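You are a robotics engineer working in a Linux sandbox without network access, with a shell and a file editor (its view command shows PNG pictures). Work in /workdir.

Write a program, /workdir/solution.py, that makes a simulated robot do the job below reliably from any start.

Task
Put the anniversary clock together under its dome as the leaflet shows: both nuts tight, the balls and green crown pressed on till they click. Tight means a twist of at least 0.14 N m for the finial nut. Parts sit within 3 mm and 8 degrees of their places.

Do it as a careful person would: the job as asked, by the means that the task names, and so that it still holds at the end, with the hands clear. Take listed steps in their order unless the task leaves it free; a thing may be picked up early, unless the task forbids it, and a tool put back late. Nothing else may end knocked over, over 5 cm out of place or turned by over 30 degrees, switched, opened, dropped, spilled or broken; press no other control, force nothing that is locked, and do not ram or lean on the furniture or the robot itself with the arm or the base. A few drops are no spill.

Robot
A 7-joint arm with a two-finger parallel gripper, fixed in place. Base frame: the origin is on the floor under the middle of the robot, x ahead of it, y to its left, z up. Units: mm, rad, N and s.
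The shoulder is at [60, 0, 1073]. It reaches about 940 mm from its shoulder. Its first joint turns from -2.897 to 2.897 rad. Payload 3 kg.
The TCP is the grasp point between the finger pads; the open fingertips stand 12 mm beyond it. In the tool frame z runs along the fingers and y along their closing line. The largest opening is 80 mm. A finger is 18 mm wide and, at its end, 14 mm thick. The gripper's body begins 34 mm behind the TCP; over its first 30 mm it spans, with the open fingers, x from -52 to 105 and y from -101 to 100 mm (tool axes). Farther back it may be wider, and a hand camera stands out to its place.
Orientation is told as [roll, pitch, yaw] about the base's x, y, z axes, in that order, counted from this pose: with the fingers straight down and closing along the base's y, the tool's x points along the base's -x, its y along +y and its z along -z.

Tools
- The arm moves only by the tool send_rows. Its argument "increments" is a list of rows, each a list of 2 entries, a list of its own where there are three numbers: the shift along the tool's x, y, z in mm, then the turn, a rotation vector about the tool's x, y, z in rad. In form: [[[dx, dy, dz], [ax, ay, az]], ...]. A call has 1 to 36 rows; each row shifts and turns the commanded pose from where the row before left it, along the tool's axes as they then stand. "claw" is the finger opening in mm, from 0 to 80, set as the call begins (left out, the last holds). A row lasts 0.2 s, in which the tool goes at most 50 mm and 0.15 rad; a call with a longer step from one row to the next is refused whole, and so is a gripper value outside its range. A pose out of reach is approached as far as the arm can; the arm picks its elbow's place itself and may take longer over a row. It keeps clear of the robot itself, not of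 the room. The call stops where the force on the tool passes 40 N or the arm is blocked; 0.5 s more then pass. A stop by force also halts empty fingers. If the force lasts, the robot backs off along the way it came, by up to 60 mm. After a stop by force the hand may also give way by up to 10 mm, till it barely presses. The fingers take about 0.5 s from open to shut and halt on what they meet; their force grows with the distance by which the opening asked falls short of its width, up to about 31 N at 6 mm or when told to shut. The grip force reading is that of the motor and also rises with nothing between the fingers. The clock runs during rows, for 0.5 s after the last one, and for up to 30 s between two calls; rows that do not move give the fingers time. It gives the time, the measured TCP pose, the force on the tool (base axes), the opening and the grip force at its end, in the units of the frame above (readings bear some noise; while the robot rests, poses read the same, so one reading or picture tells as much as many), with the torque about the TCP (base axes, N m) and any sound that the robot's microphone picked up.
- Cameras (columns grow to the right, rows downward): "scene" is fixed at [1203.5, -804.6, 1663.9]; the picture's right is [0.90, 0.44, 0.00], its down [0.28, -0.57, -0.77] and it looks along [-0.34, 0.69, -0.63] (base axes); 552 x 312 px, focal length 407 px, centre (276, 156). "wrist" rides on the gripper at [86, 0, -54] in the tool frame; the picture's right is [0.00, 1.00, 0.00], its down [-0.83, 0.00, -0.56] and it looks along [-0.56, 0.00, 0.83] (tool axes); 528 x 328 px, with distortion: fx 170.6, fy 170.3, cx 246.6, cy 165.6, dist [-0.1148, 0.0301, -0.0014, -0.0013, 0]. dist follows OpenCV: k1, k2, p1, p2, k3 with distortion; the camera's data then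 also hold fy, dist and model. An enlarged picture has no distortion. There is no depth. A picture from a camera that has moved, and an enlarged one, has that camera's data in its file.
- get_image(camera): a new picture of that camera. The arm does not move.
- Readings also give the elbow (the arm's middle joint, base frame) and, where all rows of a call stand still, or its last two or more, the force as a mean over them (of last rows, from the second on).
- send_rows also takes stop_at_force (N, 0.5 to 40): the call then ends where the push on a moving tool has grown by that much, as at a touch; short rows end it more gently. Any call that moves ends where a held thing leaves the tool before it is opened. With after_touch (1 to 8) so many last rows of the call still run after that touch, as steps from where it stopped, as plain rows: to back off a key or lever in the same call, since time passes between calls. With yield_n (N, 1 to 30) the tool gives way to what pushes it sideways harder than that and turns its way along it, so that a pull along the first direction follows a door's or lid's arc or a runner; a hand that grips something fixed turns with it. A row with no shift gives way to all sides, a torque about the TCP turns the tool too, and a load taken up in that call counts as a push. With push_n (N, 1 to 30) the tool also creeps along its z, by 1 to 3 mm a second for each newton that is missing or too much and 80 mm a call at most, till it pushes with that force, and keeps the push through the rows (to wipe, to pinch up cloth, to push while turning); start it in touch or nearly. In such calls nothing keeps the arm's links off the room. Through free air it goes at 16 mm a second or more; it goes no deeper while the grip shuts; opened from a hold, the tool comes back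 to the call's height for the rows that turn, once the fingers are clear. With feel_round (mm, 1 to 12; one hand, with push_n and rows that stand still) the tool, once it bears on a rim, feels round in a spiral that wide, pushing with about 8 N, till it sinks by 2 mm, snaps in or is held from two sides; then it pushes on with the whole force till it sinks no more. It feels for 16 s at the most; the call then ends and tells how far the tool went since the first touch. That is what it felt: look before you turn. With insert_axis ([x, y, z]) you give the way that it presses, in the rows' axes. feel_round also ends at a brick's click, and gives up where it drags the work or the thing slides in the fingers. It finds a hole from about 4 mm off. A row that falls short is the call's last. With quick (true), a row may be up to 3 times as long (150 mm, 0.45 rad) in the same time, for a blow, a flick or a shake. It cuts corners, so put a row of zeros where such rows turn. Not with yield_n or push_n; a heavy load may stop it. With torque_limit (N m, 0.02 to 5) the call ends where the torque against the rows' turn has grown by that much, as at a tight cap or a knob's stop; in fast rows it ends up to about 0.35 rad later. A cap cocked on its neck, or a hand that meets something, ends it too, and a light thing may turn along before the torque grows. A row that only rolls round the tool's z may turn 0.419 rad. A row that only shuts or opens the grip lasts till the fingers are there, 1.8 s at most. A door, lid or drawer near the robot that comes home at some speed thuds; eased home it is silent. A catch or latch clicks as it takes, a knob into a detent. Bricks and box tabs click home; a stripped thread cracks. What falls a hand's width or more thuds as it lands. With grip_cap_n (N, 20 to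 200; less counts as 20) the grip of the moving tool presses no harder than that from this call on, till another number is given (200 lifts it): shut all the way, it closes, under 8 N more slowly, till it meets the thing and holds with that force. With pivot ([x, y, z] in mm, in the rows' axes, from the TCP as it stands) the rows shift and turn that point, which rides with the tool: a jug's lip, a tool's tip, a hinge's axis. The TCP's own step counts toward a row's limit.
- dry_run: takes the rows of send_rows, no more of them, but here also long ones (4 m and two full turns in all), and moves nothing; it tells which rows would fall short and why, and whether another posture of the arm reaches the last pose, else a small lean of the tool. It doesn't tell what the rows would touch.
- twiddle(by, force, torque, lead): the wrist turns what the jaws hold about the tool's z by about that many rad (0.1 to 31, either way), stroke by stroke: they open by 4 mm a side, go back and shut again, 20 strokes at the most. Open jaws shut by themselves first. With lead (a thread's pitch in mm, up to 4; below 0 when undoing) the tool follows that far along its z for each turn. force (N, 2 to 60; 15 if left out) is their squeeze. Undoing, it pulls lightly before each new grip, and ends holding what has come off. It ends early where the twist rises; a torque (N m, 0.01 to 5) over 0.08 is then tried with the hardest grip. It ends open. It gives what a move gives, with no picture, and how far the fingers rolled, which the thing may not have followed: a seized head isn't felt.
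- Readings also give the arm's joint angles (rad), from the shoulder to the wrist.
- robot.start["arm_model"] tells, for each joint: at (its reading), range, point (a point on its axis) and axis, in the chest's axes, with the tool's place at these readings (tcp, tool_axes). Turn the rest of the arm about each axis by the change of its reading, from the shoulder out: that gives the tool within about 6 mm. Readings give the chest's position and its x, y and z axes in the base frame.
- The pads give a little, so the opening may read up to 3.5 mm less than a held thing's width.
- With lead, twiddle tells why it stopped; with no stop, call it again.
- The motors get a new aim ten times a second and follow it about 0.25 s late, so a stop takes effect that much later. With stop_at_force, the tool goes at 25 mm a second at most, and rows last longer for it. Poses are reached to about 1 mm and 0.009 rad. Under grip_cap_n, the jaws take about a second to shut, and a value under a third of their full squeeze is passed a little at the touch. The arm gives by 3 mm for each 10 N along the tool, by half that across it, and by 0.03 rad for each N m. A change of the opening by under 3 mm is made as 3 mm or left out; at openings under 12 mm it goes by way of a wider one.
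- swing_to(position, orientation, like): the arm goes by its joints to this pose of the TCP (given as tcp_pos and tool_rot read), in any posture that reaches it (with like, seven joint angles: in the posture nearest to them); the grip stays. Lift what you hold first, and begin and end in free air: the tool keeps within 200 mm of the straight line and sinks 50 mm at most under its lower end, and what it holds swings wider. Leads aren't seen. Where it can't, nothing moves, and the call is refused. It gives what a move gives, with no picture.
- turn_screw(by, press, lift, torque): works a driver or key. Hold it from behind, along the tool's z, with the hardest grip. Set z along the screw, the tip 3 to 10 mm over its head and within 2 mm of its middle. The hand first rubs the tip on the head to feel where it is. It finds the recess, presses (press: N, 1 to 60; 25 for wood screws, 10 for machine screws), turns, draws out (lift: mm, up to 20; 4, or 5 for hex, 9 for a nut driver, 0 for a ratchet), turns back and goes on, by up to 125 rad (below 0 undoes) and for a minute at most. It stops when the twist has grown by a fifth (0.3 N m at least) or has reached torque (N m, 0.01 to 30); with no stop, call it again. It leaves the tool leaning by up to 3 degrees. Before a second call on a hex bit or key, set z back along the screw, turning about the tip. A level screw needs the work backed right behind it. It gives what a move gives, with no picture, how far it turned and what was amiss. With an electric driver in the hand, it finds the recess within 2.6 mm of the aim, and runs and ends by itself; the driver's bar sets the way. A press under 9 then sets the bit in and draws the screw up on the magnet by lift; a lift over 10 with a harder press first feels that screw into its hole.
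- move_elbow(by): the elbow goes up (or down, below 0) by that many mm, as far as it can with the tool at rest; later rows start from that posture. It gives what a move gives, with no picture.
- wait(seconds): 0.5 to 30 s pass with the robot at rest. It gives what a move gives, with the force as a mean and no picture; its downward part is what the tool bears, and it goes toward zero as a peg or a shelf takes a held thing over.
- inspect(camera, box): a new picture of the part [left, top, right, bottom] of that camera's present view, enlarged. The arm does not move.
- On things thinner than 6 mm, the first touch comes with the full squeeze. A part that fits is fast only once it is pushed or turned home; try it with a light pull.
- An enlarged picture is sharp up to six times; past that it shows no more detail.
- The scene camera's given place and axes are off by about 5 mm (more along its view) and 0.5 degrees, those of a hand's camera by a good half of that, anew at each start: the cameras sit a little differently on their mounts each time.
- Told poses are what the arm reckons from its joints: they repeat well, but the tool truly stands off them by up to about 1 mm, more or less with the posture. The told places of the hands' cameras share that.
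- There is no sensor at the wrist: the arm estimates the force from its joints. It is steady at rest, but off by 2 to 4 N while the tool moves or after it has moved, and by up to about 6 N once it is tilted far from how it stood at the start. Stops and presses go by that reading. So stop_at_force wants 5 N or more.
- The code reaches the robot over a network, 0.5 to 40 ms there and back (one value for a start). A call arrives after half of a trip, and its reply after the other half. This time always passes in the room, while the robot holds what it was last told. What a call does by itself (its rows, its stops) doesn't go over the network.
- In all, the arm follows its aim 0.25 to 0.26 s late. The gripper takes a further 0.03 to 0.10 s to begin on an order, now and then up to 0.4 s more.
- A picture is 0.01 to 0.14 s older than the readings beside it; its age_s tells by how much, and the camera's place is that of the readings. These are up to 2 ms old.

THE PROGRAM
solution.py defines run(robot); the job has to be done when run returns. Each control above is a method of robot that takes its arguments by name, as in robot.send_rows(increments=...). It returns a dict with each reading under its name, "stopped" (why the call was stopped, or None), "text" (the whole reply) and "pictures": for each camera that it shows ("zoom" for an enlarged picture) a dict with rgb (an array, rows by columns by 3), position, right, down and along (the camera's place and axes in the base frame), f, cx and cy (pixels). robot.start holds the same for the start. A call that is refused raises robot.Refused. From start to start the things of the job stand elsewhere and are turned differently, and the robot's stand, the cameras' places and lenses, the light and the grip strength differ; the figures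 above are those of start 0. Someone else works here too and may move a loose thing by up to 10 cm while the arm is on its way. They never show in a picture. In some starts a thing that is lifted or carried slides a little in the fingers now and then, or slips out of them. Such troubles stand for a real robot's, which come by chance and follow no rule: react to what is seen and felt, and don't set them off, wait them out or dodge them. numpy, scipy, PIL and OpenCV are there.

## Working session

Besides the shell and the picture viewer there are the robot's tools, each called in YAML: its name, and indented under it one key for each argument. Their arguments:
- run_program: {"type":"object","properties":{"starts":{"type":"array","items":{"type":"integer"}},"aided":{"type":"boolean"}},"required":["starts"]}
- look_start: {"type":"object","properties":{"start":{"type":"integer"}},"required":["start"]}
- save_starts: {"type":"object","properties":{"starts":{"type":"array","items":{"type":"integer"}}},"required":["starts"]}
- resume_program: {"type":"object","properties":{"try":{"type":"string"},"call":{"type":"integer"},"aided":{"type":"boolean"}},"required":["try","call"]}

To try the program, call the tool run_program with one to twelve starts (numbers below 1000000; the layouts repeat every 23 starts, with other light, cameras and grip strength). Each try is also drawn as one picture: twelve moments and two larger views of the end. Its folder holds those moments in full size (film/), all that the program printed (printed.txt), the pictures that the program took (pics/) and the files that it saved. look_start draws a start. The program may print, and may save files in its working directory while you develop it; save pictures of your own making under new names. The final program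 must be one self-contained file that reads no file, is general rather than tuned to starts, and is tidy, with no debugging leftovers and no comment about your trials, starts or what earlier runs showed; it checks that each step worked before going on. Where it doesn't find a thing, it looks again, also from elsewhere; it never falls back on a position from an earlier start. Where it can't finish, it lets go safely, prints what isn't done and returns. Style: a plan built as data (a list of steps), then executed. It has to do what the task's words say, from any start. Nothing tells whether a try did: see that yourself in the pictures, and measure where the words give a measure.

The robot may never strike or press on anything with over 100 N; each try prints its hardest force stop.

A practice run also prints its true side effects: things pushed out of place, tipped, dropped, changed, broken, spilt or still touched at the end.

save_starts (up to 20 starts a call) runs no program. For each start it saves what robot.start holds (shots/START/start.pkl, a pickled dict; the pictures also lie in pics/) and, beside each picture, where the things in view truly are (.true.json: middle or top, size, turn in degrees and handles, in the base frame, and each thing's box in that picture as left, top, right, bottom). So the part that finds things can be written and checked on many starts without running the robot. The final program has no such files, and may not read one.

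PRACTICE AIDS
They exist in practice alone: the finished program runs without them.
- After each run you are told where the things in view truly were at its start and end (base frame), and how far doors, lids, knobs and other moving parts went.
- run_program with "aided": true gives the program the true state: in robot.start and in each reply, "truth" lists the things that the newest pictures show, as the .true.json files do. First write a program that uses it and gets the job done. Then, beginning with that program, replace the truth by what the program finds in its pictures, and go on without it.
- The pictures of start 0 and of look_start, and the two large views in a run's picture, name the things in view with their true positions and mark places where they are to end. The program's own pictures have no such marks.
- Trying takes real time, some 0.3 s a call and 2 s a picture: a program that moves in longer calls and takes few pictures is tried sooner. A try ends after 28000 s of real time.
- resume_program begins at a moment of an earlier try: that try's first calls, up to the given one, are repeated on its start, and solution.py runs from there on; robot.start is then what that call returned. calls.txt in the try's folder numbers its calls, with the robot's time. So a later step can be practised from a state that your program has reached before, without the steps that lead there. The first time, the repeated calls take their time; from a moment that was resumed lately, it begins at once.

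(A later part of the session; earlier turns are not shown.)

```bash
cd /workdir && cat src/i_eyes.py
```

```text
# ---------------------------------------------------------------------------
# Looking: over the whole table, and at single things from close by
# ---------------------------------------------------------------------------

AGREES = 0.25
OVERVIEW_HEIGHT = 390.0
OVERVIEW_BOXES = [(left, top, left + 200, top + 124) for left in (47, 247) for top in (0, 120)]


class Eyes:
    def __init__(self, arm, camera, room, planner):
        self.arm, self.camera, self.room, self.planner = arm, camera, room, planner
        self.foot = np.array([*arm.joints.shoulder[:2], room.table])
        self.sector = self.table_sector(View(arm.robot.start["pictures"]["scene"]))

    def table_sector(self, view):
        """The first and last heading from the robot under which the table, the bluest thing there, lies in reach."""
        headings = np.radians(np.arange(-150, 151, 2))
        pixels = view.project(self.foot + np.arange(350, 901, 25)[:, None] * np.array([[level(way)] for way in headings]))
        blue = sample(view.tones, pixels)[..., 1] < np.percentile(view.tones[..., 1], 8) + 0.13
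        found = headings[(blue & view.shows(pixels)).mean(1) > 0.25]
        return (found.min(), found.max()) if len(found) > 15 else (headings.min(), headings.max())

    def overlook(self, way, distance):
        self.planner.travel(hand_at(self.foot + level(way) * distance + Z * OVERVIEW_HEIGHT, way, 0.3))
        self.camera.take()

    def chart(self, first, last, distance):
        """Picture the table from a row of high viewpoints between two headings."""
        ways = np.linspace(first, last, int(np.ceil((last - first) / 0.45)) + 1)
        views = []
        for way in ways if self.arm.angles[0] < ways.mean() else ways[::-1]:
            self.overlook(way, distance)
            views += [self.camera.take(box) for box in OVERVIEW_BOXES]
        return Chart(views, table_tones(views), self.room.table)

    def charts(self, near=None):
        """Charts from ever other viewpoints, the first round a given point, each with the score to ask for in it."""
        if near is not None:
            way = heading(near - self.foot)
            yield self.chart(way - 0.25, way + 0.25, np.clip(gap(near, self.foot) - 30, 400, 680)), 1.0
        for inset, distance in ((0.2, 585), (0.05, 690), (0.35, 450)):
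            yield self.chart(self.sector[0] + inset, self.sector[1] - inset, distance), 0.65

    def survey(self):
        """Learn how the camera sits, and find everything on the table."""
        arm, camera, room = self.arm, self.camera, self.room
        arm.follow([raised(arm.pose, max(room.table + OVERVIEW_HEIGHT - arm.pose[2, 3], 0))])
        self.overlook(np.mean(self.sector), 585)
        for opening in (24, 80):
            arm.grip(opening)
            camera.sight_fingers()
        camera.find_fingers()
        camera.calibrate()
        wanted = sum(SEARCH_ROUNDS, ())
        for chart, least in self.charts():
            search(chart, room, wanted, least)
            room.bare_points = max(room.bare_points, chart.bare_points(), key=len)
            if not room.missing(wanted):
                break
        if room.missing(PARTS):
            raise Trouble("not found: " + ", ".join(kind.name for kind in room.missing(PARTS)))
        base = room.all(BASE)[0]
        views = [self.look_at(base) for _ in self.tour(base, 3, 260)]
        base.pose = camera.calibrate(self.locate(base, views)[0], views)
        base.built, base.fast, base.doubt = True, True, 0.0
        for thing in room.standing(base):
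            thing.pose = raised(thing.pose, base.pose[2, 3] - room.table)
        room.table = base.pose[2, 3]

    def find_again(self, thing):
        """Search for a lost thing, first where it last was."""
        room = self.room
        for chart, least in self.charts(thing.middle):
            if thing.members:
                clock = room.group(BASE)
                chart.cover(room.standing(*room.built()))
                score, found = max(candidates(chart, clock.kind, room) or [(0, None)], key=lambda entry: entry[0])
                if score > least:
                    twins = [found.pose @ quarter(k) for k in (0, 2)]
                    room.put(clock, min(twins, key=lambda pose: angle_between(pose[:3, 0], clock.pose[:3, 0])))
                    return
            else:
                search(chart, room, [thing.kind], least)
                if not room.missing([thing.kind]):
                    return
        raise Trouble(f"the {thing.kind.name} can't be found")

    def tour(self, thing, count, distance=None, **options):
        """Take the hand to some viewpoints on the thing, pausing at each."""
        viewpoints = self.planner.viewpoints(thing, distance or 150 + 1.2 * thing.kind.shape.radius, **options)
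        for pose, angles in itertools.islice(viewpoints, count + 4):
            try:
                self.planner.travel(pose, angles)
            except NoWay:
                continue
            yield pose
            count -= 1
            if not count:
                return

    def look_at(self, thing, border=12):
        """An enlarged picture of the thing from where the hand is."""
        view = self.camera.aimed_at(thing.corners, border)
        if self.room.held:
            self.room.held.pose = self.camera.tool_in(view) @ inverse(self.room.grasp.pose)
        view.screens += [(other.kind.shape, other.pose) for other in self.room.things
                         if other is not thing and other not in thing.members and other.kind is not DOME]
        return view

    def in_sight(self, thing):
        points = carry(thing.pose, thing.kind.shape.skin[::5])
        return self.camera.lens.shows(self.camera.pixels_from(self.arm.pose, points)).mean() > (
            0.2 if thing.kind is LEAFLET else 0.6)

    def neighbours(self, thing):
        """The loose things that the hand comes near when it takes this one."""
        return [other for other in self.room.standing(thing, *self.room.built())
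                if distance_from(other, [thing.middle])[0] < (125 if other.kind.shape.high[2] > 40 else 45)]

    def locate(self, thing, views):
        """The pose near its present one in which a standing thing suits the pictures best, and how well each agrees."""
        shape, pose = thing.looks, thing.pose
        spin = 1.0 * (thing.kind.turns < ROUND or thing.tilt > 0.1)
        sink, lean = (0.7 if thing.built or thing.kind is BASE else 0.3), 0.0
        if thing.kind is PLATFORM and not thing.built and props_under(thing, self.room.things):
            sink, lean = 2.0, 0.05
        elif any(member.kind is PENDULUM for member in thing.members):
            pose, lean = frame(pose[:3, 3], Z * heading(pose[:3, 0])), 0.01
        pose = best_match(shape, swung(pose, Z, thing.middle, 1.3 / shape.radius, 4 if spin else 0), views,
                          flat_grid(8, 0.5), 0.7 if len(views) > 1 else 0.4)
        slips = [own_slip(shape, pose, view) for view in views] if len(views) > 1 else None
        return refine(shape, pose, views, [3, 3, sink, lean, lean, spin * 3 / shape.radius], reaches=(0.8, 0.5, 0.3),
                      slips=slips, slacks=[0.6] * len(views) if slips else None)

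    def measure(self, thing, viewpoints=0):
        """Measure a thing and its neighbours from some new viewpoints, or else from where the hand is."""
        watched = {other: [] for other in [thing] + self.neighbours(thing)}
        for _ in self.tour(thing, viewpoints) if viewpoints else [None]:
            for other, views in watched.items():
                if other is thing or self.in_sight(other):
                    views.append(self.look_at(other))
        if not watched[thing]:
            raise NoWay(f"there is no view of the {thing.kind.name}")
        gone = [other for other, views in watched.items() if views and not self.update(other, views)]
        for other in gone:
            self.room.lose(other)
        if gone:
            raise Trouble(f"the {gone[0].kind.name} is not where it was")

    def update(self, thing, views):
        """Note the pose that the pictures give. Tells whether they show the thing there."""
        views = [view for view in views if len(view.outline(thing.looks, thing.pose)[0]) > 25]
        if not views:
            return True
        pose, supports = self.locate(thing, views)
        if supports[-1] < AGREES and np.mean(supports) < 1.5 * AGREES:
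            return False
        self.room.put(thing, pose)
        thing.doubt = min(thing.doubt, 0.5 if len(views) > 1 else 1.5)
        return True

    def check_held(self):
        """Measure how the held part sits in the fingers: it may have slid down or swung about the closing line."""
        thing = self.room.held
        thing.pose = self.arm.pose @ inverse(self.room.grasp.pose)
        view = self.look_at(thing, 20)
        shape, tool = thing.kind.shape, self.camera.tool_in(view)
        pads, closing = carry(tool, Z * 3.5), tool[:3, 1]
        slides = np.arange(-10, 14, 0.4)[:, None] * unit(closing * closing[2] - Z)
        swing, best = 0.05 * (thing.kind is not BALL), (AGREES, None)
        for count in (4, 20) if swing else (0,):
            pose = best_match(shape, swung(thing.pose, closing, pads, min(1.2 / shape.radius, 0.06), count), [view], slides, 0.3)
            pose, (support,) = refine(shape, pose, [view], [2, 0.2, 2, swing / 10, swing, swing / 10], tool[:3, :3], pads)
            best = max(best, (support, pose), key=lambda entry: entry[0])
            if support > 0.62:
                break
        if best[1] is not None:
            thing.pose, self.room.grasp = best[1], Hold(inverse(best[1]) @ tool, self.room.grasp.width)

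    def height_over(self, part, highest=12.0):
        """How far above its noted pose a built-in part shows. Raises where it doesn't show there at all."""
        shape, views = part.kind.shape, [self.look_at(part, 20)]
        shifts = grid(*[np.arange(-1, 1.1, 0.5)] * 2, np.arange(-3, highest + 0.1, 0.5))
        for _ in itertools.chain([None], self.tour(part, 2)):
            views += [] if _ is None else [self.look_at(part, 20)]
            pose = best_match(shape, [part.pose], views[-2:], shifts, 0.3)
            height = pose[2, 3] - part.pose[2, 3]
            support = edge_support(shape, pose, views[-2:])[0]
            if support > AGREES and (abs(height) < 1.6 or len(views) > 2):
                return height
        self.room.lose(part)
        raise Trouble(f"the {part.kind.name} is not on the clock")
```

```bash
cd /workdir && cat src/j_worker.py src/y_plan.py
```

```text
# ---------------------------------------------------------------------------
# Handling the parts
# ---------------------------------------------------------------------------

TOUCH, HARDEST_PUSH = 8.0, 32.0
SIDE_GIVE = 0.18
DEAR = 3.2
NUDGES = [(0, 0, 0), (0, 0, 0), 1.5 * X, -1.5 * X, 1.5 * Y, -1.5 * Y]
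NUT_SEAT, NUT_TURNS, NUT_PITCH = 109.6, 6.0, 1.0


@dataclass
class Fitting:
    """How a kind of part goes on. places: in the carrier's frame. travel: the way down its pin or rod.
    catch: how far short of its place it may be let go. slides: how far it may be left to slide down a rod."""
    kind: Kind
    places: list
    travel: float
    catch: float
    finish: object
    carrier: Kind = BASE
    slides: tuple = (0,)


class Worker:
    def __init__(self, robot):
        self.arm, self.room = Arm(robot), Room()
        self.camera = Camera(robot, self.arm)
        self.planner = Planner(self.arm, self.camera, self.room)
        self.eyes = Eyes(self.arm, self.camera, self.room, self.planner)
        self.clicks_before = 0

    # ----- taking and letting go -----

    def close_on(self, thing, hold, access):
        """Bring the fingers from the hover pose to a hold, and shut them."""
        arm, goal = self.arm, thing.pose @ hold.pose
        arm.follow([backed(goal, 25)], 20)
        goal = arm.trimmed(goal, backed(goal, 25))
        arm.follow([goal], 4, stop_at_force=TOUCH)
        if np.linalg.norm(arm.pose[:3, 3] - goal[:3, 3]) < 3:
            arm.grip(0)
            if arm.opening > max(hold.width - 6, 1.5) and arm.opening < hold.width + 3:
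                return
            arm.grip(access.opening)
        arm.follow([backed(arm.aim, HOVER)], 15)
        raise Trouble(f"the fingers did not get hold of the {thing.kind.name}")

    def approach(self, access):
        """Go to the hover pose of an access, with the fingers ready for it."""
        self.arm.grip(access.opening)
        self.planner.travel(backed(access.pose, HOVER), access.angles)

    def take(self, thing, move):
        arm, room = self.arm, self.room
        self.approach(move.take)
        self.eyes.measure(thing)
        self.close_on(thing, move.hold, move.take)
        aside = carry(inverse(arm.pose), (thing.pose @ move.hold.pose)[:3, 3])[1]
        room.held, room.grasp = thing, Hold(inverse(thing.pose) @ arm.pose @ frame(Y * aside), move.hold.width)
        thing.built = False
        arm.follow([raised(arm.aim, LIFT)], 12)
        self.check_grip()

    def check_grip(self):
        """Raise where the held thing has left the fingers."""
        thing = self.room.held
        if self.arm.opening < max(self.room.grasp.width - 8, 1.5):
            thing.pose = self.arm.pose @ inverse(self.room.grasp.pose)
            self.room.lose(thing)
            raise Trouble(f"the {thing.kind.name} slipped out of the fingers")

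    def lower(self, goal, travel, beyond=1.0):
        """Lower the held part, slowly where it may meet something. Tells how far above the goal it came to rest."""
        arm, above = self.arm, raised(goal, travel + 4)
        arm.follow([above], 8, stop_at_force=TOUCH)
        aim = arm.trimmed(goal, above, inverse(self.room.grasp.pose)[:3, 3])
        for height, stride in ((travel + 4, 2), (travel - 7, 1.5), (12, 5), (-beyond, 1.5)):
            if arm.reply["stopped"]:
                break
            if -beyond <= height <= travel + 4 and (stride < 5 or travel > 25):
                arm.follow([raised(aim, height)], stride, stop_at_force=TOUCH)
        self.check_grip()
        return arm.pose[2, 3] - goal[2, 3]

    def let_go(self, opening):
        self.arm.grip(opening)
        self.room.held = None
        self.arm.follow([backed(self.arm.aim, HOVER)], 12)

    def put_down(self, move):
        """Stand the held thing on the table."""
        thing = self.room.held
        goal = move.seat.pose @ self.room.grasp.pose
        self.planner.travel(raised(goal, 40), move.put.angles)
        self.check_grip()
        self.lower(goal, 4, 2.0)
        self.let_go(move.put.opening)
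        thing.pose, thing.doubt = move.seat.pose, 4.0

    def put_aside(self, thing):
        """Move a loose thing to a free spot from where it is easier to take."""
        rest = min(thing.kind.rests, key=lambda turn: abs(turn[2, 2] - thing.pose[2, 2]))
        move = self.planner.move(thing, self.planner.table_seats(thing, rest), thing.kind.holds + pinches(thing))
        if move is not None:
            self.take(thing, move)
            self.put_down(move)
        return move is not None

    def empty_hand(self):
        """Put down whatever is in the hand."""
        thing = self.room.held
        if thing is not None:
            self.check_grip()
            thing.pose = self.arm.pose @ inverse(self.room.grasp.pose)
            for rest in thing.kind.rests:
                seats = self.planner.table_seats(thing, rest)
                move = self.planner.move(thing, seats, [self.room.grasp])
                if move is not None:
                    return self.put_down(move)
            raise NoWay(f"there is no place to put the {thing.kind.name} down")

    def regain(self):
        """After a trouble: free the hand, and find what is lost."""
        self.empty_hand()
        while self.room.lost:
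            self.arm.grip(80)
            self.eyes.find_again(self.room.lost[0])
            self.room.lost.pop(0)

    # ----- building parts in -----

    def free_seats(self, fitting):
        carrier = self.room.all(fitting.carrier)[0]
        taken = [thing.pose[:3, 3] for thing in self.room.all(fitting.kind) if thing.built]
        poses = [carrier.pose @ place for place in fitting.places]
        return [Seat(raised(pose, slide), fitting.travel - slide, slide / 40, slide) for pose in poses
                for slide in fitting.slides if all(gap(pose[:3, 3], point) > 12 for point in taken)]

    def best_move(self, part, seats):
        """The best move of a part to a seat. One that is the same at both ends is noted with the better end up."""
        poses = [part.pose]
        if part.kind.either_way_up and part.tilt > 1:
            poses.append(part.pose @ frame(2 * part.kind.shape.middle, Y * np.pi))
        best, best_pose = None, part.pose
        for part.pose in poses:
            move = self.planner.move(part, seats, part.kind.holds)
            if move is not None and (best is None or move.cost < best.cost):
                best, best_pose = move, part.pose
        part.pose = best_pose
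        return best

    def measured(self, kind):
        """The base or the pendulum with all that is fixed to it, newly measured."""
        group = self.room.group(kind)
        self.eyes.measure(group, 2)
        return group

    def fetch(self, kind, seats):
        """Take a part of this kind in a hold that suits one of the seats."""
        parts = self.room.loose(kind)
        moves = [self.best_move(part, seats) if len(parts) > 1 else None for part in parts]
        part = parts[np.argmin([move.cost if move else np.inf for move in moves])]
        self.eyes.measure(part, 2)
        move = self.best_move(part, seats)
        if (move is None or move.cost - move.seat.cost > DEAR) and self.put_aside(part):
            self.eyes.measure(part, 2)
            move = self.best_move(part, seats)
        if move is None:
            raise NoWay(f"there is no way to bring the {kind.name} to its place")
        self.take(part, move)
        self.eyes.check_held()
        return part, self.planner.move(part, seats, [self.room.grasp]) or move

    def bring(self, fitting):
        """Fetch a part and leave it on its pin or rod."""
        arm, room = self.arm, self.room
        carrier = self.measured(fitting.carrier)
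        if fitting.kind is BALL:
            carrier = self.offer_pin(fitting, carrier)
        part, move = self.fetch(fitting.kind, self.free_seats(fitting))
        seat, place = move.seat, inverse(carrier.pose) @ move.seat.pose
        self.planner.travel(raised(seat.pose @ room.grasp.pose, seat.travel + 35), move.put.angles)
        self.clicks_before = arm.clicks
        for nudge in NUDGES[:2 if part.kind is BALL else None]:
            self.check_grip()
            self.eyes.check_held()
            self.eyes.measure(carrier)
            goal = shifted(carrier.pose @ place @ room.grasp.pose, nudge)
            if self.lower(goal, seat.travel) < fitting.catch:
                self.let_go(move.put.opening)
                part.pose, part.built, part.doubt = raised(carrier.pose @ place, -seat.slide), True, 0.0
                return part
            arm.follow([raised(goal, seat.travel + 35)], 8)
        raise Trouble(f"the {part.kind.name} does not go on")

    def assemble(self, fitting):
        waiting = [part for part in self.room.all(fitting.kind) if part.built and not part.fast]
        part = waiting[0] if waiting else self.bring(fitting)
        fitting.finish(self, part)
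        part.fast = True

    def see_seated(self, part):
        """Check by eye that a part has gone all the way down."""
        if self.eyes.height_over(part) > 2.5:
            raise Trouble(f"the {part.kind.name} stands too high")

    def press_home(self, part):
        """Push straight down on a part with the shut fingertips, giving way to side forces, till it clicks."""
        arm = self.arm
        height = self.eyes.height_over(part)
        if arm.clicks > self.clicks_before:
            return
        top = Z * (part.kind.shape.high[2] + max(height, 1.5) + 3)
        found = self.planner.reach(part, holds(top, 0, (0,), (12,)) + holds(top, 0, (0,), (12,), cost=0.3, asides=(-4, 4))
                                   + holds(top, 0, (-6, 6), (12,), cost=3))
        if found is None:
            raise NoWay(f"there is no way to press on the {part.kind.name}")
        goal = part.pose @ found[0].pose
        self.approach(found[1])
        arm.follow([raised(goal, 10)], 15)
        arm.follow([arm.trimmed(goal, raised(goal, 10))], 4, rest=2, stop_at_force=TOUCH)
        idle = arm.force
        for _ in range(30):
            push = arm.force - idle
            if arm.clicks > self.clicks_before or push[2] > HARDEST_PUSH or arm.reply["stopped"]:
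                break
            arm.follow([shifted(arm.aim, [*(SIDE_GIVE * push[:2]), -1.0])], rest=2)
        arm.follow([raised(goal, 4), backed(goal, HOVER)], 10)
        if arm.clicks == self.clicks_before:
            raise Trouble(f"the {part.kind.name} did not click")

    def screw_down(self, nut):
        """Run a nut down its rod from above, and draw it tight."""
        arm, room = self.arm, self.room
        nut.pose = raised(nut.pose, self.eyes.height_over(nut, 4))
        found = self.planner.reach(nut, holds(Z * 6.4, 19, (0,), (7,)))
        if found is None:
            raise NoWay("there is no way to turn the nut")
        hold, access = found
        self.approach(access)
        self.close_on(nut, hold, access)
        rolled, tight = 0.0, False
        while not tight and rolled < 2 * np.pi * (NUT_TURNS + 3):
            reply = arm.call("twiddle", by=25 if rolled < 10 else 31, force=15, torque=0.2, lead=NUT_PITCH)
            rolled += abs(reply["fingers rolled"])
            tight = "torque" in str(reply["stopped"])
        arm.grip(access.opening)
        arm.follow([raised(arm.aim, HOVER)], 12)
        nut.pose = raised(nut.pose, room.table + NUT_SEAT - nut.pose[2, 3])
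        self.measured(BASE)
        self.see_seated(nut)
        if not tight:
            raise Trouble("the nut is not tight")

    # ----- the pendulum's turn -----

    def pendulum_yaw(self):
        base, pendulum = self.room.all(BASE)[0], self.room.all(PENDULUM)[0]
        return heading((inverse(base.pose) @ pendulum.pose)[:3, 0])

    def turn_pendulum(self, pendulum, angle):
        """Turn the pendulum on its pin by its head, with the hand's width passing between the rods."""
        arm, room, planner = self.arm, self.room, self.planner
        head = room.all(PENDULUM)[0]
        choices = holds(Z * 48, 14.7, (0, -12, 12), (6,), np.degrees(np.array([0, np.pi]) - self.pendulum_yaw() - angle / 2))
        ways = [[turned(head.pose @ hold.pose, Z * share * angle, head.pose[:3, 3]) for share in np.linspace(0, 1, 7)]
                for hold in choices]
        others = planner.obstacles(*pendulum.members)
        for hold, way, cost in zip(choices, ways, planner.postures(np.array(ways))[1].max(1)):
            hold.cost = cost + 10 * max(3 - min(others.clearance(hand_shape(28), pose) for pose in way), 0)
        found = planner.reach(head, [hold for hold in choices if hold.cost < 20])
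        if found is None:
            raise NoWay("there is no way to turn the pendulum")
        hold, access = found
        self.approach(access)
        self.eyes.measure(pendulum)
        self.close_on(head, hold, access)
        start = arm.aim
        arm.follow([turned(start, Z * share * angle, head.pose[:3, 3]) for share in np.linspace(0, 1, 16)[1:]], 25, rest=2)
        room.put(pendulum, turned(pendulum.pose, Z * turn_between(start, arm.aim)[2]))
        self.let_go(access.opening)
        return self.measured(PENDULUM)

    def offer_pin(self, fitting, pendulum):
        """Turn the pendulum till a bare pin stands where the hand gets at it between the rods."""
        def offered(angle):
            seats = [turned(seat.pose, Z * angle, pendulum.pose[:3, 3]) for seat in self.free_seats(fitting)]
            return any(self.planner.reach(Thing(BALL, pose), BALL.holds) for pose in seats)

        for _ in range(3):
            if offered(0):
                break
            askew = (self.pendulum_yaw() + np.pi / 4) % (np.pi / 2) - np.pi / 4
            pendulum = self.turn_pendulum(pendulum, (np.pi / 2 if offered(np.pi / 2) else -np.pi / 2) - askew)
        return pendulum

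    def square_pendulum(self):
        """Leave the pendulum's arms along and across the line of the rods."""
        self.measured(BASE)
        pendulum = self.measured(PENDULUM)
        for _ in range(3):
            askew = (self.pendulum_yaw() + np.pi / 4) % (np.pi / 2) - np.pi / 4
            if abs(askew) < np.radians(3):
                return
            pendulum = self.turn_pendulum(pendulum, -askew)
        raise Trouble("the pendulum stands askew")

    # ----- before and after -----

    def survey(self):
        self.eyes.survey()

    def make_room(self, fittings):
        """Move aside the parts that the growing clock would shut in."""
        room, clock = self.room, []
        for index, fitting in enumerate(fittings):
            gone = [thing for earlier in fittings[:index] for thing in room.loose(earlier.kind)]
            for part in room.loose(fitting.kind):
                if clock and distance_from(room.all(BASE)[0], [part.middle])[0] < 130:
                    present, room.things = room.things, room.standing(*gone) + clock
                    shut_in = self.planner.reach(part, part.kind.holds, LIFT) is None
                    room.things = present
                    if shut_in:
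                        self.eyes.measure(part, 2)
                        self.put_aside(part)
            clock += [Thing(fitting.kind, room.all(BASE)[0].pose @ place) for place in fitting.places]

    def stand_clear(self):
        self.arm.grip(80)
        self.eyes.overlook(self.arm.angles[0], 450)

    def give_up(self):
        """Let go of what is in the hand as safely as can be, and draw back."""
        try:
            self.empty_hand()
            self.stand_clear()
        except Trouble as trouble:
            print(f"could not stand clear: {trouble}")


# ---------------------------------------------------------------------------
# The plan, in the leaflet's order
# ---------------------------------------------------------------------------

ATTEMPTS = 6


def on_rods(height):
    return [frame((side * ROD_X, 0, height)) for side in (-1, 1)]


FIT_PENDULUM = Fitting(PENDULUM, [frame(Z * 34.7)], 25.3, 8, Worker.see_seated)
FIT_BALL = Fitting(BALL, [quarter(k) @ frame((PIN_CIRCLE, 0, 4.9)) for k in range(4)], 9.4, 4.5, Worker.press_home, PENDULUM)
FIT_FOOT = Fitting(FOOT, on_rods(PLINTH_TOP), 90, 15, Worker.see_seated, slides=(0, 25, 47, 60))
FIT_PILLAR = Fitting(PILLAR, on_rods(43), 78, 15, Worker.see_seated, slides=(0, 25, 50))
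FIT_PLATFORM = Fitting(PLATFORM, [frame(Z * 105)], 16, 6, Worker.see_seated)
FIT_NUT = Fitting(NUT, on_rods(116), 5, 2.3, Worker.screw_down)
FIT_MOVEMENT = Fitting(MOVEMENT, [frame(Z * 109.6) @ quarter(k) for k in (0, 2)], 9.5, 4, Worker.see_seated)
FIT_CROWN = Fitting(CROWN, [frame(Z * 183.6)], 8.2, 4, Worker.press_home)
FIT_DOME = Fitting(DOME, [frame(Z * 22)], 195, 3, Worker.see_seated)

PLAN = [
    ("find the parts", Worker.survey),
    ("make room round the base", Worker.make_room, [FIT_FOOT, FIT_PILLAR, FIT_PLATFORM, FIT_NUT, FIT_MOVEMENT, FIT_CROWN]),
    ("put the pendulum on the centre pin", Worker.assemble, FIT_PENDULUM),
    *[(f"press ball {number} onto the pendulum", Worker.assemble, FIT_BALL) for number in (1, 2, 3, 4)],
    ("square the pendulum", Worker.square_pendulum),
    *[(f"put foot {number} on its rod", Worker.assemble, FIT_FOOT) for number in (1, 2)],
    *[(f"put pillar {number} on its rod", Worker.assemble, FIT_PILLAR) for number in (1, 2)],
    ("lay the platform on the pillars", Worker.assemble, FIT_PLATFORM),
    *[(f"screw nut {number} tight", Worker.assemble, FIT_NUT) for number in (1, 2)],
    ("stand the movement on the platform", Worker.assemble, FIT_MOVEMENT),
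    ("press the crown onto the movement", Worker.assemble, FIT_CROWN),
    ("set the dome over the clock", Worker.assemble, FIT_DOME),
    ("stand clear", Worker.stand_clear),
]


def carry_out(worker, name, action, *arguments):
    """Do one step, trying again after a trouble. Tells whether it is done."""
    for _ in range(ATTEMPTS):
        try:
            worker.regain()
            action(worker, *arguments)
            print(f"done: {name}")
            return True
        except Trouble as trouble:
            print(f"trouble ({name}): {trouble}")
    return False


def run(robot):
    worker = Worker(robot)
    for index, step in enumerate(PLAN):
        if not carry_out(worker, *step):
            worker.give_up()
            print("not done: " + "; ".join(name for name, *_ in PLAN[index:]))
            return
```

```bash
cd /workdir && cat dev/z_dev.py dev/resume.py dev/tt.sh dev/sub.py dev/off.py; cat dev/h3.py; ls runs
```

```text
# ======================= dev only =======================
import time, traceback, pickle
NAMES={'clock base':BASE,'pendulum':PENDULUM,'pillar foot':FOOT,'clock pillar':PILLAR,'clock platform':PLATFORM,'clock movement':MOVEMENT,'glass dome':DOME,'pendulum ball':BALL,'finial nut':NUT,'clock crown':CROWN,'clock parts board':BOARD,'platform rest':REST,'clock leaflet':LEAFLET}
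DEV={'truth':[], 'f':None, 'n':0, 'pics':0}
def note(*a):
    DEV['f'].write('   # '+' '.join(str(np.round(x,2).tolist()) if isinstance(x,(np.ndarray,float,np.floating)) else str(x) for x in a)+'\n');DEV['f'].flush()
class Traced:
    def __init__(s,robot):
        s.r=robot;s.start=robot.start;s.Refused=robot.Refused;DEV['f']=s.f=open('trace.txt','w');s.n=0
    def __getattr__(s,name):
        def call(**k):
            s.n+=1;DEV['n']=s.n
            try: r=getattr(s.r,name)(**k)
            except s.Refused as e:
                s.f.write(f'{s.n} {name} REFUSED {e}\n');s.f.flush();raise
            if 'truth' in r: DEV['truth']=r['truth']
            DEV['pics']+=len(r.get('pictures',{}))
            a={x:(len(y) if x=='increments' else np.round(y,2).tolist() if isinstance(y,(list,float)) else y) for x,y in k.items() if x not in('position','orientation','like')}
            skip=('clock','tcp_pos','tool_rot','force:','wrist_torque','grip_','joint','elbow','chest','stops so far','mean force','truth')
            extra=[l[:200] for l in r['text'].split('\n') if not l.startswith(skip)] if 'tcp_pos' in r else f"pic{DEV['pics']}"
            s.f.write(f"{s.n} {name} {a} -> {r.get('clock','')} {r.get('tcp_pos','')} {r.get('tool_rot','')} F{r.get('force','')} w{r.get('grip_width','')} {extra}\n");s.f.flush()
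            return r
        return call
def versus(thing):
    """error of the thing's middle against the truth"""
    name=[n for n,k in NAMES.items() if k.name==thing.kind.name][0];k=NAMES[name]
    c=[t for t in DEV['truth'] if t['name']==name]
    if not c: return ''
    m=carry(thing.pose,k.shape.middle+(Z*.7 if k is BALL else 0));t=min(c,key=lambda t:np.linalg.norm(np.array(t['centre'])-m))
    return f"ERR {np.round(m-t['centre'],1).tolist()} tilt {np.degrees(thing.tilt):.0f}/{t['tilt']} yaw {np.degrees(heading(thing.pose[:3,0])):.0f}/{t['yaw']}"
def wrap(cls,name,after):
    old=getattr(cls,name)
    def new(s,*a,**k):
        t=time.process_time()
        try: r=old(s,*a,**k)
        except Trouble as e:
            note(name,'TROUBLE',e);raise
        after(s,r,time.process_time()-t,*a,**k);return r
    setattr(cls,name,new)
_refine=refine
def refine(*a,**k):
    r=_refine(*a,**k);DEV['support']=np.array(r[1]);return r
SHAPES={id(v):k for k,v in list(globals().items()) if isinstance(v,Shape)};SHAPES.update({id(FINGERS[s]):f'FINGERS[{s}]' for s in (-1,1)})
LOG=[]
_look=Eyes.look_at
def look(s,thing,*a):
    v=_look(s,thing,*a);v.call=DEV['n']
    LOG.append(dict(call=v.call,pose=v.pose,tool=s.camera.tool_in(v),screens=[(SHAPES[id(sh)],p) for sh,p in v.screens],kind=thing.kind.name,prior=thing.pose,built=thing.built,held=thing is s.room.held,
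        members=[(m.kind.name,m.pose) for m in thing.members],truth=DEV['truth'],why=traceback.extract_stack()[-2].name,table=s.room.table))
    return v
Eyes.look_at=look
wrap(Eyes,'update',lambda s,r,t,th,views:note('update',th.kind.name,len(views),r,DEV.get('support'),th.pose[:3,3],versus(th)))
wrap(Eyes,'check_held',lambda s,r,t:note('held',s.room.held.kind.name,DEV.get('support'),'in tool',inverse(s.room.grasp.pose)[:3,3],inverse(s.room.grasp.pose)[:3,2],versus(s.room.held)))
wrap(Eyes,'height_over',lambda s,r,t,p,*a:note('height',p.kind.name,r,versus(p)))
wrap(Eyes,'survey',lambda s,r,t:[note('survey',t,'table',s.room.table,'mount',s.camera.error[:3,3],1000*turn_between(np.eye(4),s.camera.error))]+[note('  ',x.kind.name,x.middle) for x in s.room.things])
wrap(Planner,'move',lambda s,r,t,th,*a:note('move',th.kind.name,f'{t:.1f}s',r and ('cost',round(float(r.cost),2),'slide',r.seat.slide,'open',r.take.opening,r.put.opening,'take z',r.take.pose[:3,2].round(2).tolist(),'put z',r.put.pose[:3,2].round(2).tolist(),'in tool',inverse(r.hold.pose)[:3,3].round(1).tolist())))
wrap(Worker,'lower',lambda s,r,t,*a:note('lower ->',r,versus(s.room.held)))
STATES={}
def snapshot(w,tag):
    r=w.room;enc=lambda t:dict(kind=t.kind.name,**{k:v for k,v in vars(t).items() if k not in('kind','members')})
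    STATES[DEV['n']]=dict(tag=tag,things=[enc(t) for t in r.things],lost=[enc(t) for t in r.lost],held=r.things.index(r.held) if r.held else None,
        grasp=r.grasp and vars(r.grasp).copy(),table=r.table,bare=r.bare_points,error=w.camera.error,mounts=list(w.camera.mounts),sector=w.eyes.sector,aim=w.arm.aim,
        reply={k:v for k,v in w.arm.reply.items() if k not in('pictures','truth')},start={k:v for k,v in w.arm.robot.start.items() if k not in('pictures','truth')},truth=DEV['truth'])
def restore(w,S):
    K={k.name:k for k in NAMES.values()};dec=lambda d:Thing(**dict(d,kind=K[d['kind']]));r=w.room
    r.things=[dec(d) for d in S['things']];r.lost=[dec(d) for d in S['lost']];r.held=None if S['held'] is None else r.things[S['held']]
    r.grasp=S['grasp'] and Hold(**S['grasp']);r.table=S['table'];r.bare_points=S['bare'];w.camera.error=S['error'];w.camera.mounts=S['mounts'];w.eyes.sector=S['sector'];w.arm.aim=S['aim']
_regain=Worker.regain
def regain(s):
    snapshot(s,DEV.get('step'));note('STATE',DEV['n']);return _regain(s)
Worker.regain=regain
_carry_out=carry_out
def carry_out(worker,name,*a):
    note('=====',name);t=time.time();c=time.process_time();DEV['worker']=worker;DEV['step']=name
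    r=_carry_out(worker,name,*a)
    note('end',name,r,f'{time.time()-t:.0f}s real {time.process_time()-c:.0f}s cpu')
    return r
_print=print
def print(*a):
    note('PRINT',*a)
    if not str(a[0]).startswith('done'): _print(f"[{DEV['n']}]",*a)
_run=run
RESUME=None
def resumed(robot):
    """RESUME=(state, number of steps)"""
    S,count=RESUME
    pics={c:robot.get_image(camera=c)['pictures'][c] for c in('scene','wrist')}
    robot.start={**S['start'],**S['reply'],'pictures':pics}
    w=Worker(robot);restore(w,S);i=[p[0] for p in PLAN].index(S['tag'])
    for step in PLAN[i:i+count]:
        if not carry_out(w,*step): break
def run(robot):
    t=time.time()
    try: (resumed if RESUME else _run)(Traced(robot))
    except Exception: _print(traceback.format_exc()[-1500:]);note(traceback.format_exc())
    pickle.dump(LOG,open('looks.pkl','wb'));pickle.dump(STATES,open('states.pkl','wb'))
    _print(f"calls {DEV['n']} pics {DEV['pics']} real {time.time()-t:.0f}s cpu {time.process_time():.0f}s")
import sys,pickle,glob,subprocess,base64,zlib
run,call,count=sys.argv[1],int(sys.argv[2]),int(sys.argv[3])
S=pickle.load(open(glob.glob(f'/workdir/runs/{run}*')[0]+'/states.pkl','rb'))[call]
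open('/tmp/z_res.py','w').write(f"import base64,zlib\nRESUME=(pickle.loads(zlib.decompress(base64.b64decode({base64.b64encode(zlib.compress(pickle.dumps(S)))!r}))),{count})\n")
subprocess.run(['/workdir/dev/build.sh','dev/z_dev.py','/tmp/z_res.py']);print(S['tag'])
#!/bin/bash
# tt.sh run from to : trace between two calls without pictures and swings
f=$(ls -d /workdir/runs/$1*|head -1)/trace.txt
awk -v a=$2 -v b=$3 '/^[0-9]/{n=$1} n>=a&&n<=b' $f | grep -v "inspect\|get_image" | grep -v "${4:-swing_to.*\[\]$}" | sed "s/'increments': /n/; s/'stop_at_force'/saf/; s/send_rows //; s/ \[\]$//; s/, /,/g" | cut -c1-${W:-210}
def sub(f,a,b,n=1):
    f='/workdir/'+f;s=open(f).read();assert a in s,(f,a);open(f,'w').write(s.replace(a,b,n))
def cut(f,start,end,new):
    """replace from start up to (not including) end"""
    f='/workdir/'+f;s=open(f).read();i=s.index(start);j=s.index(end,i+1) if end else len(s);open(f,'w').write(s[:i]+new+s[j:])
import json,glob,sys,os,pickle
from PIL import Image
for f in sorted(glob.glob('/workdir/src/[a-y]_*.py')): exec(open(f).read())
from scipy.spatial import cKDTree
np.set_printoptions(precision=2,suppress=True,linewidth=170)
def pic(run,n):
    f=glob.glob(f'/workdir/runs/{run}*/pics/{n:03d}_*.png')[0]
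    d=json.load(open(f[:-4]+'.json'));d['rgb']=np.array(Image.open(f).convert('RGB'));return d
def draw(view,items,k=2,crop=None,flip=False):
    im=cv2.resize(view.rgb,None,fx=k,fy=k,interpolation=cv2.INTER_CUBIC);allp=[]
    for sh,pose in items:
        p,_=view.outline(sh,pose);px=(view.project(p)+.5)*k-.5;allp.append(px)
        for u,v in px: cv2.circle(im,(int(u*8),int(v*8)),6,(255,0,255),-1,cv2.LINE_AA,3)
    if crop is not None and len(np.concatenate(allp)):
        a=np.concatenate(allp);lo=np.maximum(a.min(0)-crop,0).astype(int);hi=(a.max(0)+crop).astype(int)
        im=im[lo[1]:hi[1],lo[0]:hi[0]]
    return im[::-1,::-1] if flip else im
def sheet(ims,out='/workdir/pics/m.png',W=1700):
    x=y=h=0;pos=[]
    for im in ims:
        if x+im.shape[1]>W and x: x=0;y+=h;h=0
        pos.append((x,y));x+=im.shape[1];h=max(h,im.shape[0])
    S=np.zeros((y+h,max(p[0]+i.shape[1] for p,i in zip(pos,ims)),3),np.uint8)
    for (x,y),im in zip(pos,ims): S[y:y+im.shape[0],x:x+im.shape[1]]=im
    Image.fromarray(S).save(out)
def fit_params(build,x0,sig,reaches=(1.5,0.8,0.4,0.25),its=2):
    """build(x)->list of (view,shape,pose,mount)"""
    names=list(x0);x=np.array([x0[n] for n in names],float);xs=x.copy();sg=np.array([sig.get(n,sig.get('*',2.0)) for n in names])
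    free=[i for i in range(len(x)) if sg[i]>0]
    B=lambda x:build(dict(zip(names,x)))
    def lines(x,occl):
        out=[]
        for v,sh,pose,m in B(x):
            v.pose=v.told@m
            p,w=v.outline(sh,pose) if occl else sh.lines(pose,v.eye)
            out.append((v,)+v.across(p,w)+(v.scale(carry(pose,sh.middle)),p))
        return out
    for reach in reaches:
      for _ in range(its):
        obs=[]
        for v,px,n,sc,p in lines(x,True):
            o,t=v.edge_offsets(px,n,max(1,reach*sc));obs.append((px+n*o[:,None],t/(1+(o/sc/max(.6*reach,.6/sc))**2)**2,p,n))
        def res(x):
            r=[]
            for (v,px,n,sc,p),(e,w,p0,n0) in zip(lines(x,False),obs):
                i=cKDTree(np.c_[p,np.abs(n)*.5]).query(np.c_[p0,np.abs(n0)*.5])[1];nn=n[i]*np.sign((n[i]*n0).sum(1))[:,None]
                r.append(((e-px[i])*nn).sum(1)/sc*np.sqrt(w))
            return np.concatenate(r)
        r0=res(x);J=[]
        for i in free:
            h=min(sg[i]*0.02,0.05);y=x.copy();y[i]+=h;d=(res(y)-r0)/h;J.append(d*sg[i])
        J=np.array(J).T/0.3
        H=J.T@J+np.eye(len(free))
        x[free]+=sg[free]*np.linalg.solve(H,-J.T@r0/0.3-(x-xs)[free]/sg[free])
    sd=np.sqrt(np.diag(np.linalg.inv(H)))*sg[free]
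    print('rms',np.sqrt((r0**2).sum()/sum(o[1].sum() for o in obs)),' '.join(f'{names[i]}={x[i]:.4g}({s:.1g})' for i,s in zip(free,sd)))
    B(x);lines(x,False)
    return dict(zip(names,x))
def mount(p): return frame([p['mx'],p['my'],p['mz']],[p['ma'],p['mb'],p['mc']])
M0=dict(mx=0,my=0,mz=0,ma=0,mb=0,mc=0);MS=dict(mx=3,my=3,mz=3,ma=.006,mb=.006,mc=.006)
def hough(views,pose,rr,zz,k=4):
    out=np.zeros((len(zz),len(rr)));ring=circle(1,90)
    for v in views:
        F=v.edge_field(0.7)
        for i,z in enumerate(zz):
            P=np.concatenate([ring[None]*rr[:,None,None],np.full((len(rr),90,1),z)],2).reshape(-1,3)
            Wd=np.tile(np.c_[-ring[:,1],ring[:,0],np.zeros(90)],(len(rr),1))
            px,n=v.across(carry(pose,P),Wd@pose[:3,:3].T)
            s=(sample(F,px)*np.c_[n[:,0]**2-n[:,1]**2,2*n[:,0]*n[:,1]]).sum(1)*v.shows(px)
            out[i]+=np.maximum(s,0).reshape(len(rr),90).mean(1)
    return out
def side(view,pose,rmax,z0,z1,k=12,grid=5):
    """picture resampled on the plane through the lathe axis that faces the eye"""
    ax=pose[:3,2];e=unit(np.cross(ax,view.eye-pose[:3,3]))
    r,z=np.meshgrid(np.arange(-rmax,rmax,1/k),np.arange(z1,z0,-1/k))
    im=sample(view.rgb,view.project(pose[:3,3]+r[...,None]*e+z[...,None]*ax)).copy()
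    im=(255*(im/255.)**.7).astype(np.uint8)
    for g in np.arange(-200,300,grid):
        if -rmax<=g<rmax: im[::4,int(round((g+rmax)*k))]=(0,255,255)
        if z0<g<=z1: im[int(round((z1-g)*k)),::4]=(0,255,255);cv2.putText(im,str(g),(0,int((z1-g)*k)),0,.35,(255,255,0))
    return im
def load(run): return pickle.load(open(glob.glob(f'/workdir/runs/{run}/log.pkl')[0],'rb'))
class Fake: pass
def truth_pose(t,shape):
    R=Rotation.from_euler('ZY',[t['yaw'],t['tilt']],degrees=True).as_matrix()
    return frame(np.array(t['centre'])-R@shape.middle,R)
def fake_camera(D):
    r=Fake();r.start=D['start'];arm=Arm(r);cam=Camera(r,arm)
    cam.mounts+=[inverse(d['T'])@View(d).told for d in D['log'] if 'wide' in d['tag']]
    for d in D['log']:
        if d['tag']=='finger':
            v=View(d)
            for side,f in FINGER_LINES.items():
                pose=cam.tool_in(v)@frame(Y*side*d['g']/2)
                if v.shows(v.project(carry(pose,f.middle))): cam.finger_sightings.append((View(d),f,pose))
    return cam
exec(open('/workdir/dev/aid.py').read())
import re
def pc(run,call):
    """the picture taken by a traced call"""
    d=glob.glob(f'/workdir/runs/{run}*')[0]
    k=[int(l.split('pic')[-1]) for l in open(d+'/trace.txt') if l.startswith(f'{call} ')][0]
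    fs=sorted([f for f in glob.glob(d+'/pics/*.png') if not os.path.basename(f).startswith('000')],key=lambda f:int(os.path.basename(f).split('_')[0]))
    f=fs[k-1];p=json.load(open(f[:-4]+'.json'));p['rgb']=np.array(Image.open(f).convert('RGB'));return p
def show(run,calls,W=1600,k=1):
    ims=[]
    for n in calls:
        im=cv2.resize(pc(run,n)['rgb'],None,fx=k,fy=k,interpolation=cv2.INTER_AREA);cv2.putText(im,str(n),(4,16),0,.6,(255,0,255),2);ims.append(im)
    sheet(ims,W=W)
KINDS={k.name:k for k in NAMES.values()}
def looks(run):
    return pickle.load(open(glob.glob(f'/workdir/runs/{run}*')[0]+'/looks.pkl','rb'))
def view_of(run,L):
    v=View(pc(run,L['call']));v.pose=L['pose'];v.screens=[(eval(n),p) for n,p in L['screens']];return v
def true_of(L):
    k=KINDS[L['kind']];name=[n for n,x in NAMES.items() if x is k][0];m=carry(L['prior'],k.shape.middle)
    c=[t for t in L['truth'] if t['name']==name]
    return min(c,key=lambda t:np.linalg.norm(np.array(t['centre'])-m)) if c else None
exec(open('dev/off.py').read())
import collections
R=collections.defaultdict(list)
def group_of(L):
    room=Room();room.things=[Thing(KINDS[n],p,built=True) for n,p in L['members']]
    g=room.group(KINDS[L['kind']]);return room,g
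for run in sys.argv[1:]:
    LL=looks(run)
    for A,B in zip(LL,LL[1:]):
        if not(A['held'] and B['members'] and B['call']==A['call']+1): continue
        E=Eyes.__new__(Eyes);E.room,g=group_of(B);k=KINDS[A['kind']]
        pose,s=E.locate(g,[view_of(run,B)]);tb=true_of(B)
        eb=carry(pose,KINDS[B['kind']].shape.middle)-tb['centre'];eb0=carry(B['prior'],KINDS[B['kind']].shape.middle)-tb['centre']
        th=Thing(k,A['prior']);E.room.held=th;E.room.grasp=Hold(inverse(A['prior'])@A['tool'],0);E.arm=Fake();E.arm.pose=A['tool'];v=view_of(run,A)
        E.look_at=lambda *a:v;E.camera=Fake();E.camera.tool_in=lambda v:A['tool'];E.check_held()
        ta=true_of(A);ea=carry(th.pose,k.shape.middle+(Z*.7 if k is BALL else 0))-ta['centre']
        dy=(np.degrees(heading(pose[:3,0]))-tb['yaw']+45)%90-45
        R[k.name].append((*(ea-eb),dy,s[0],A['call'],np.degrees(th.tilt),ta['tilt']))
for k,r in R.items():
    r=np.array(r);print(k,len(r),'rel',np.hypot(r[:,0],r[:,1]).round(1),'z',r[:,2].round(1),'yaw',np.abs(r[:,3]).max().round(1),'support',r[:,4].min().round(2))
    if k=='movement': print(r[:,5:].T)
002_start1
003_start1
005_start1
006_start1
007_start1
008_start1
009_start1
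010_start0
010_start7
011_start5
012_start5
013_start11
014_start5
015_start5
016_start5
017_start28
018_start28
019_start28
020_start28
021_start28
022_start28
023_start28
024_start28
025_start28
026_start28
027_start48
027_start53
027_start61
028_start46
028_start47
028_start49
028_start50
028_start51
028_start52
028_start54
028_start55
028_start56
028_start57
028_start58
028_start59
029_start60
029_start62
029_start63
029_start64
029_start65
029_start66
029_start67
029_start68
030_start5
031_start5
032_start5
033_start5
034_start11
034_start20
034_start5
034_start8
```

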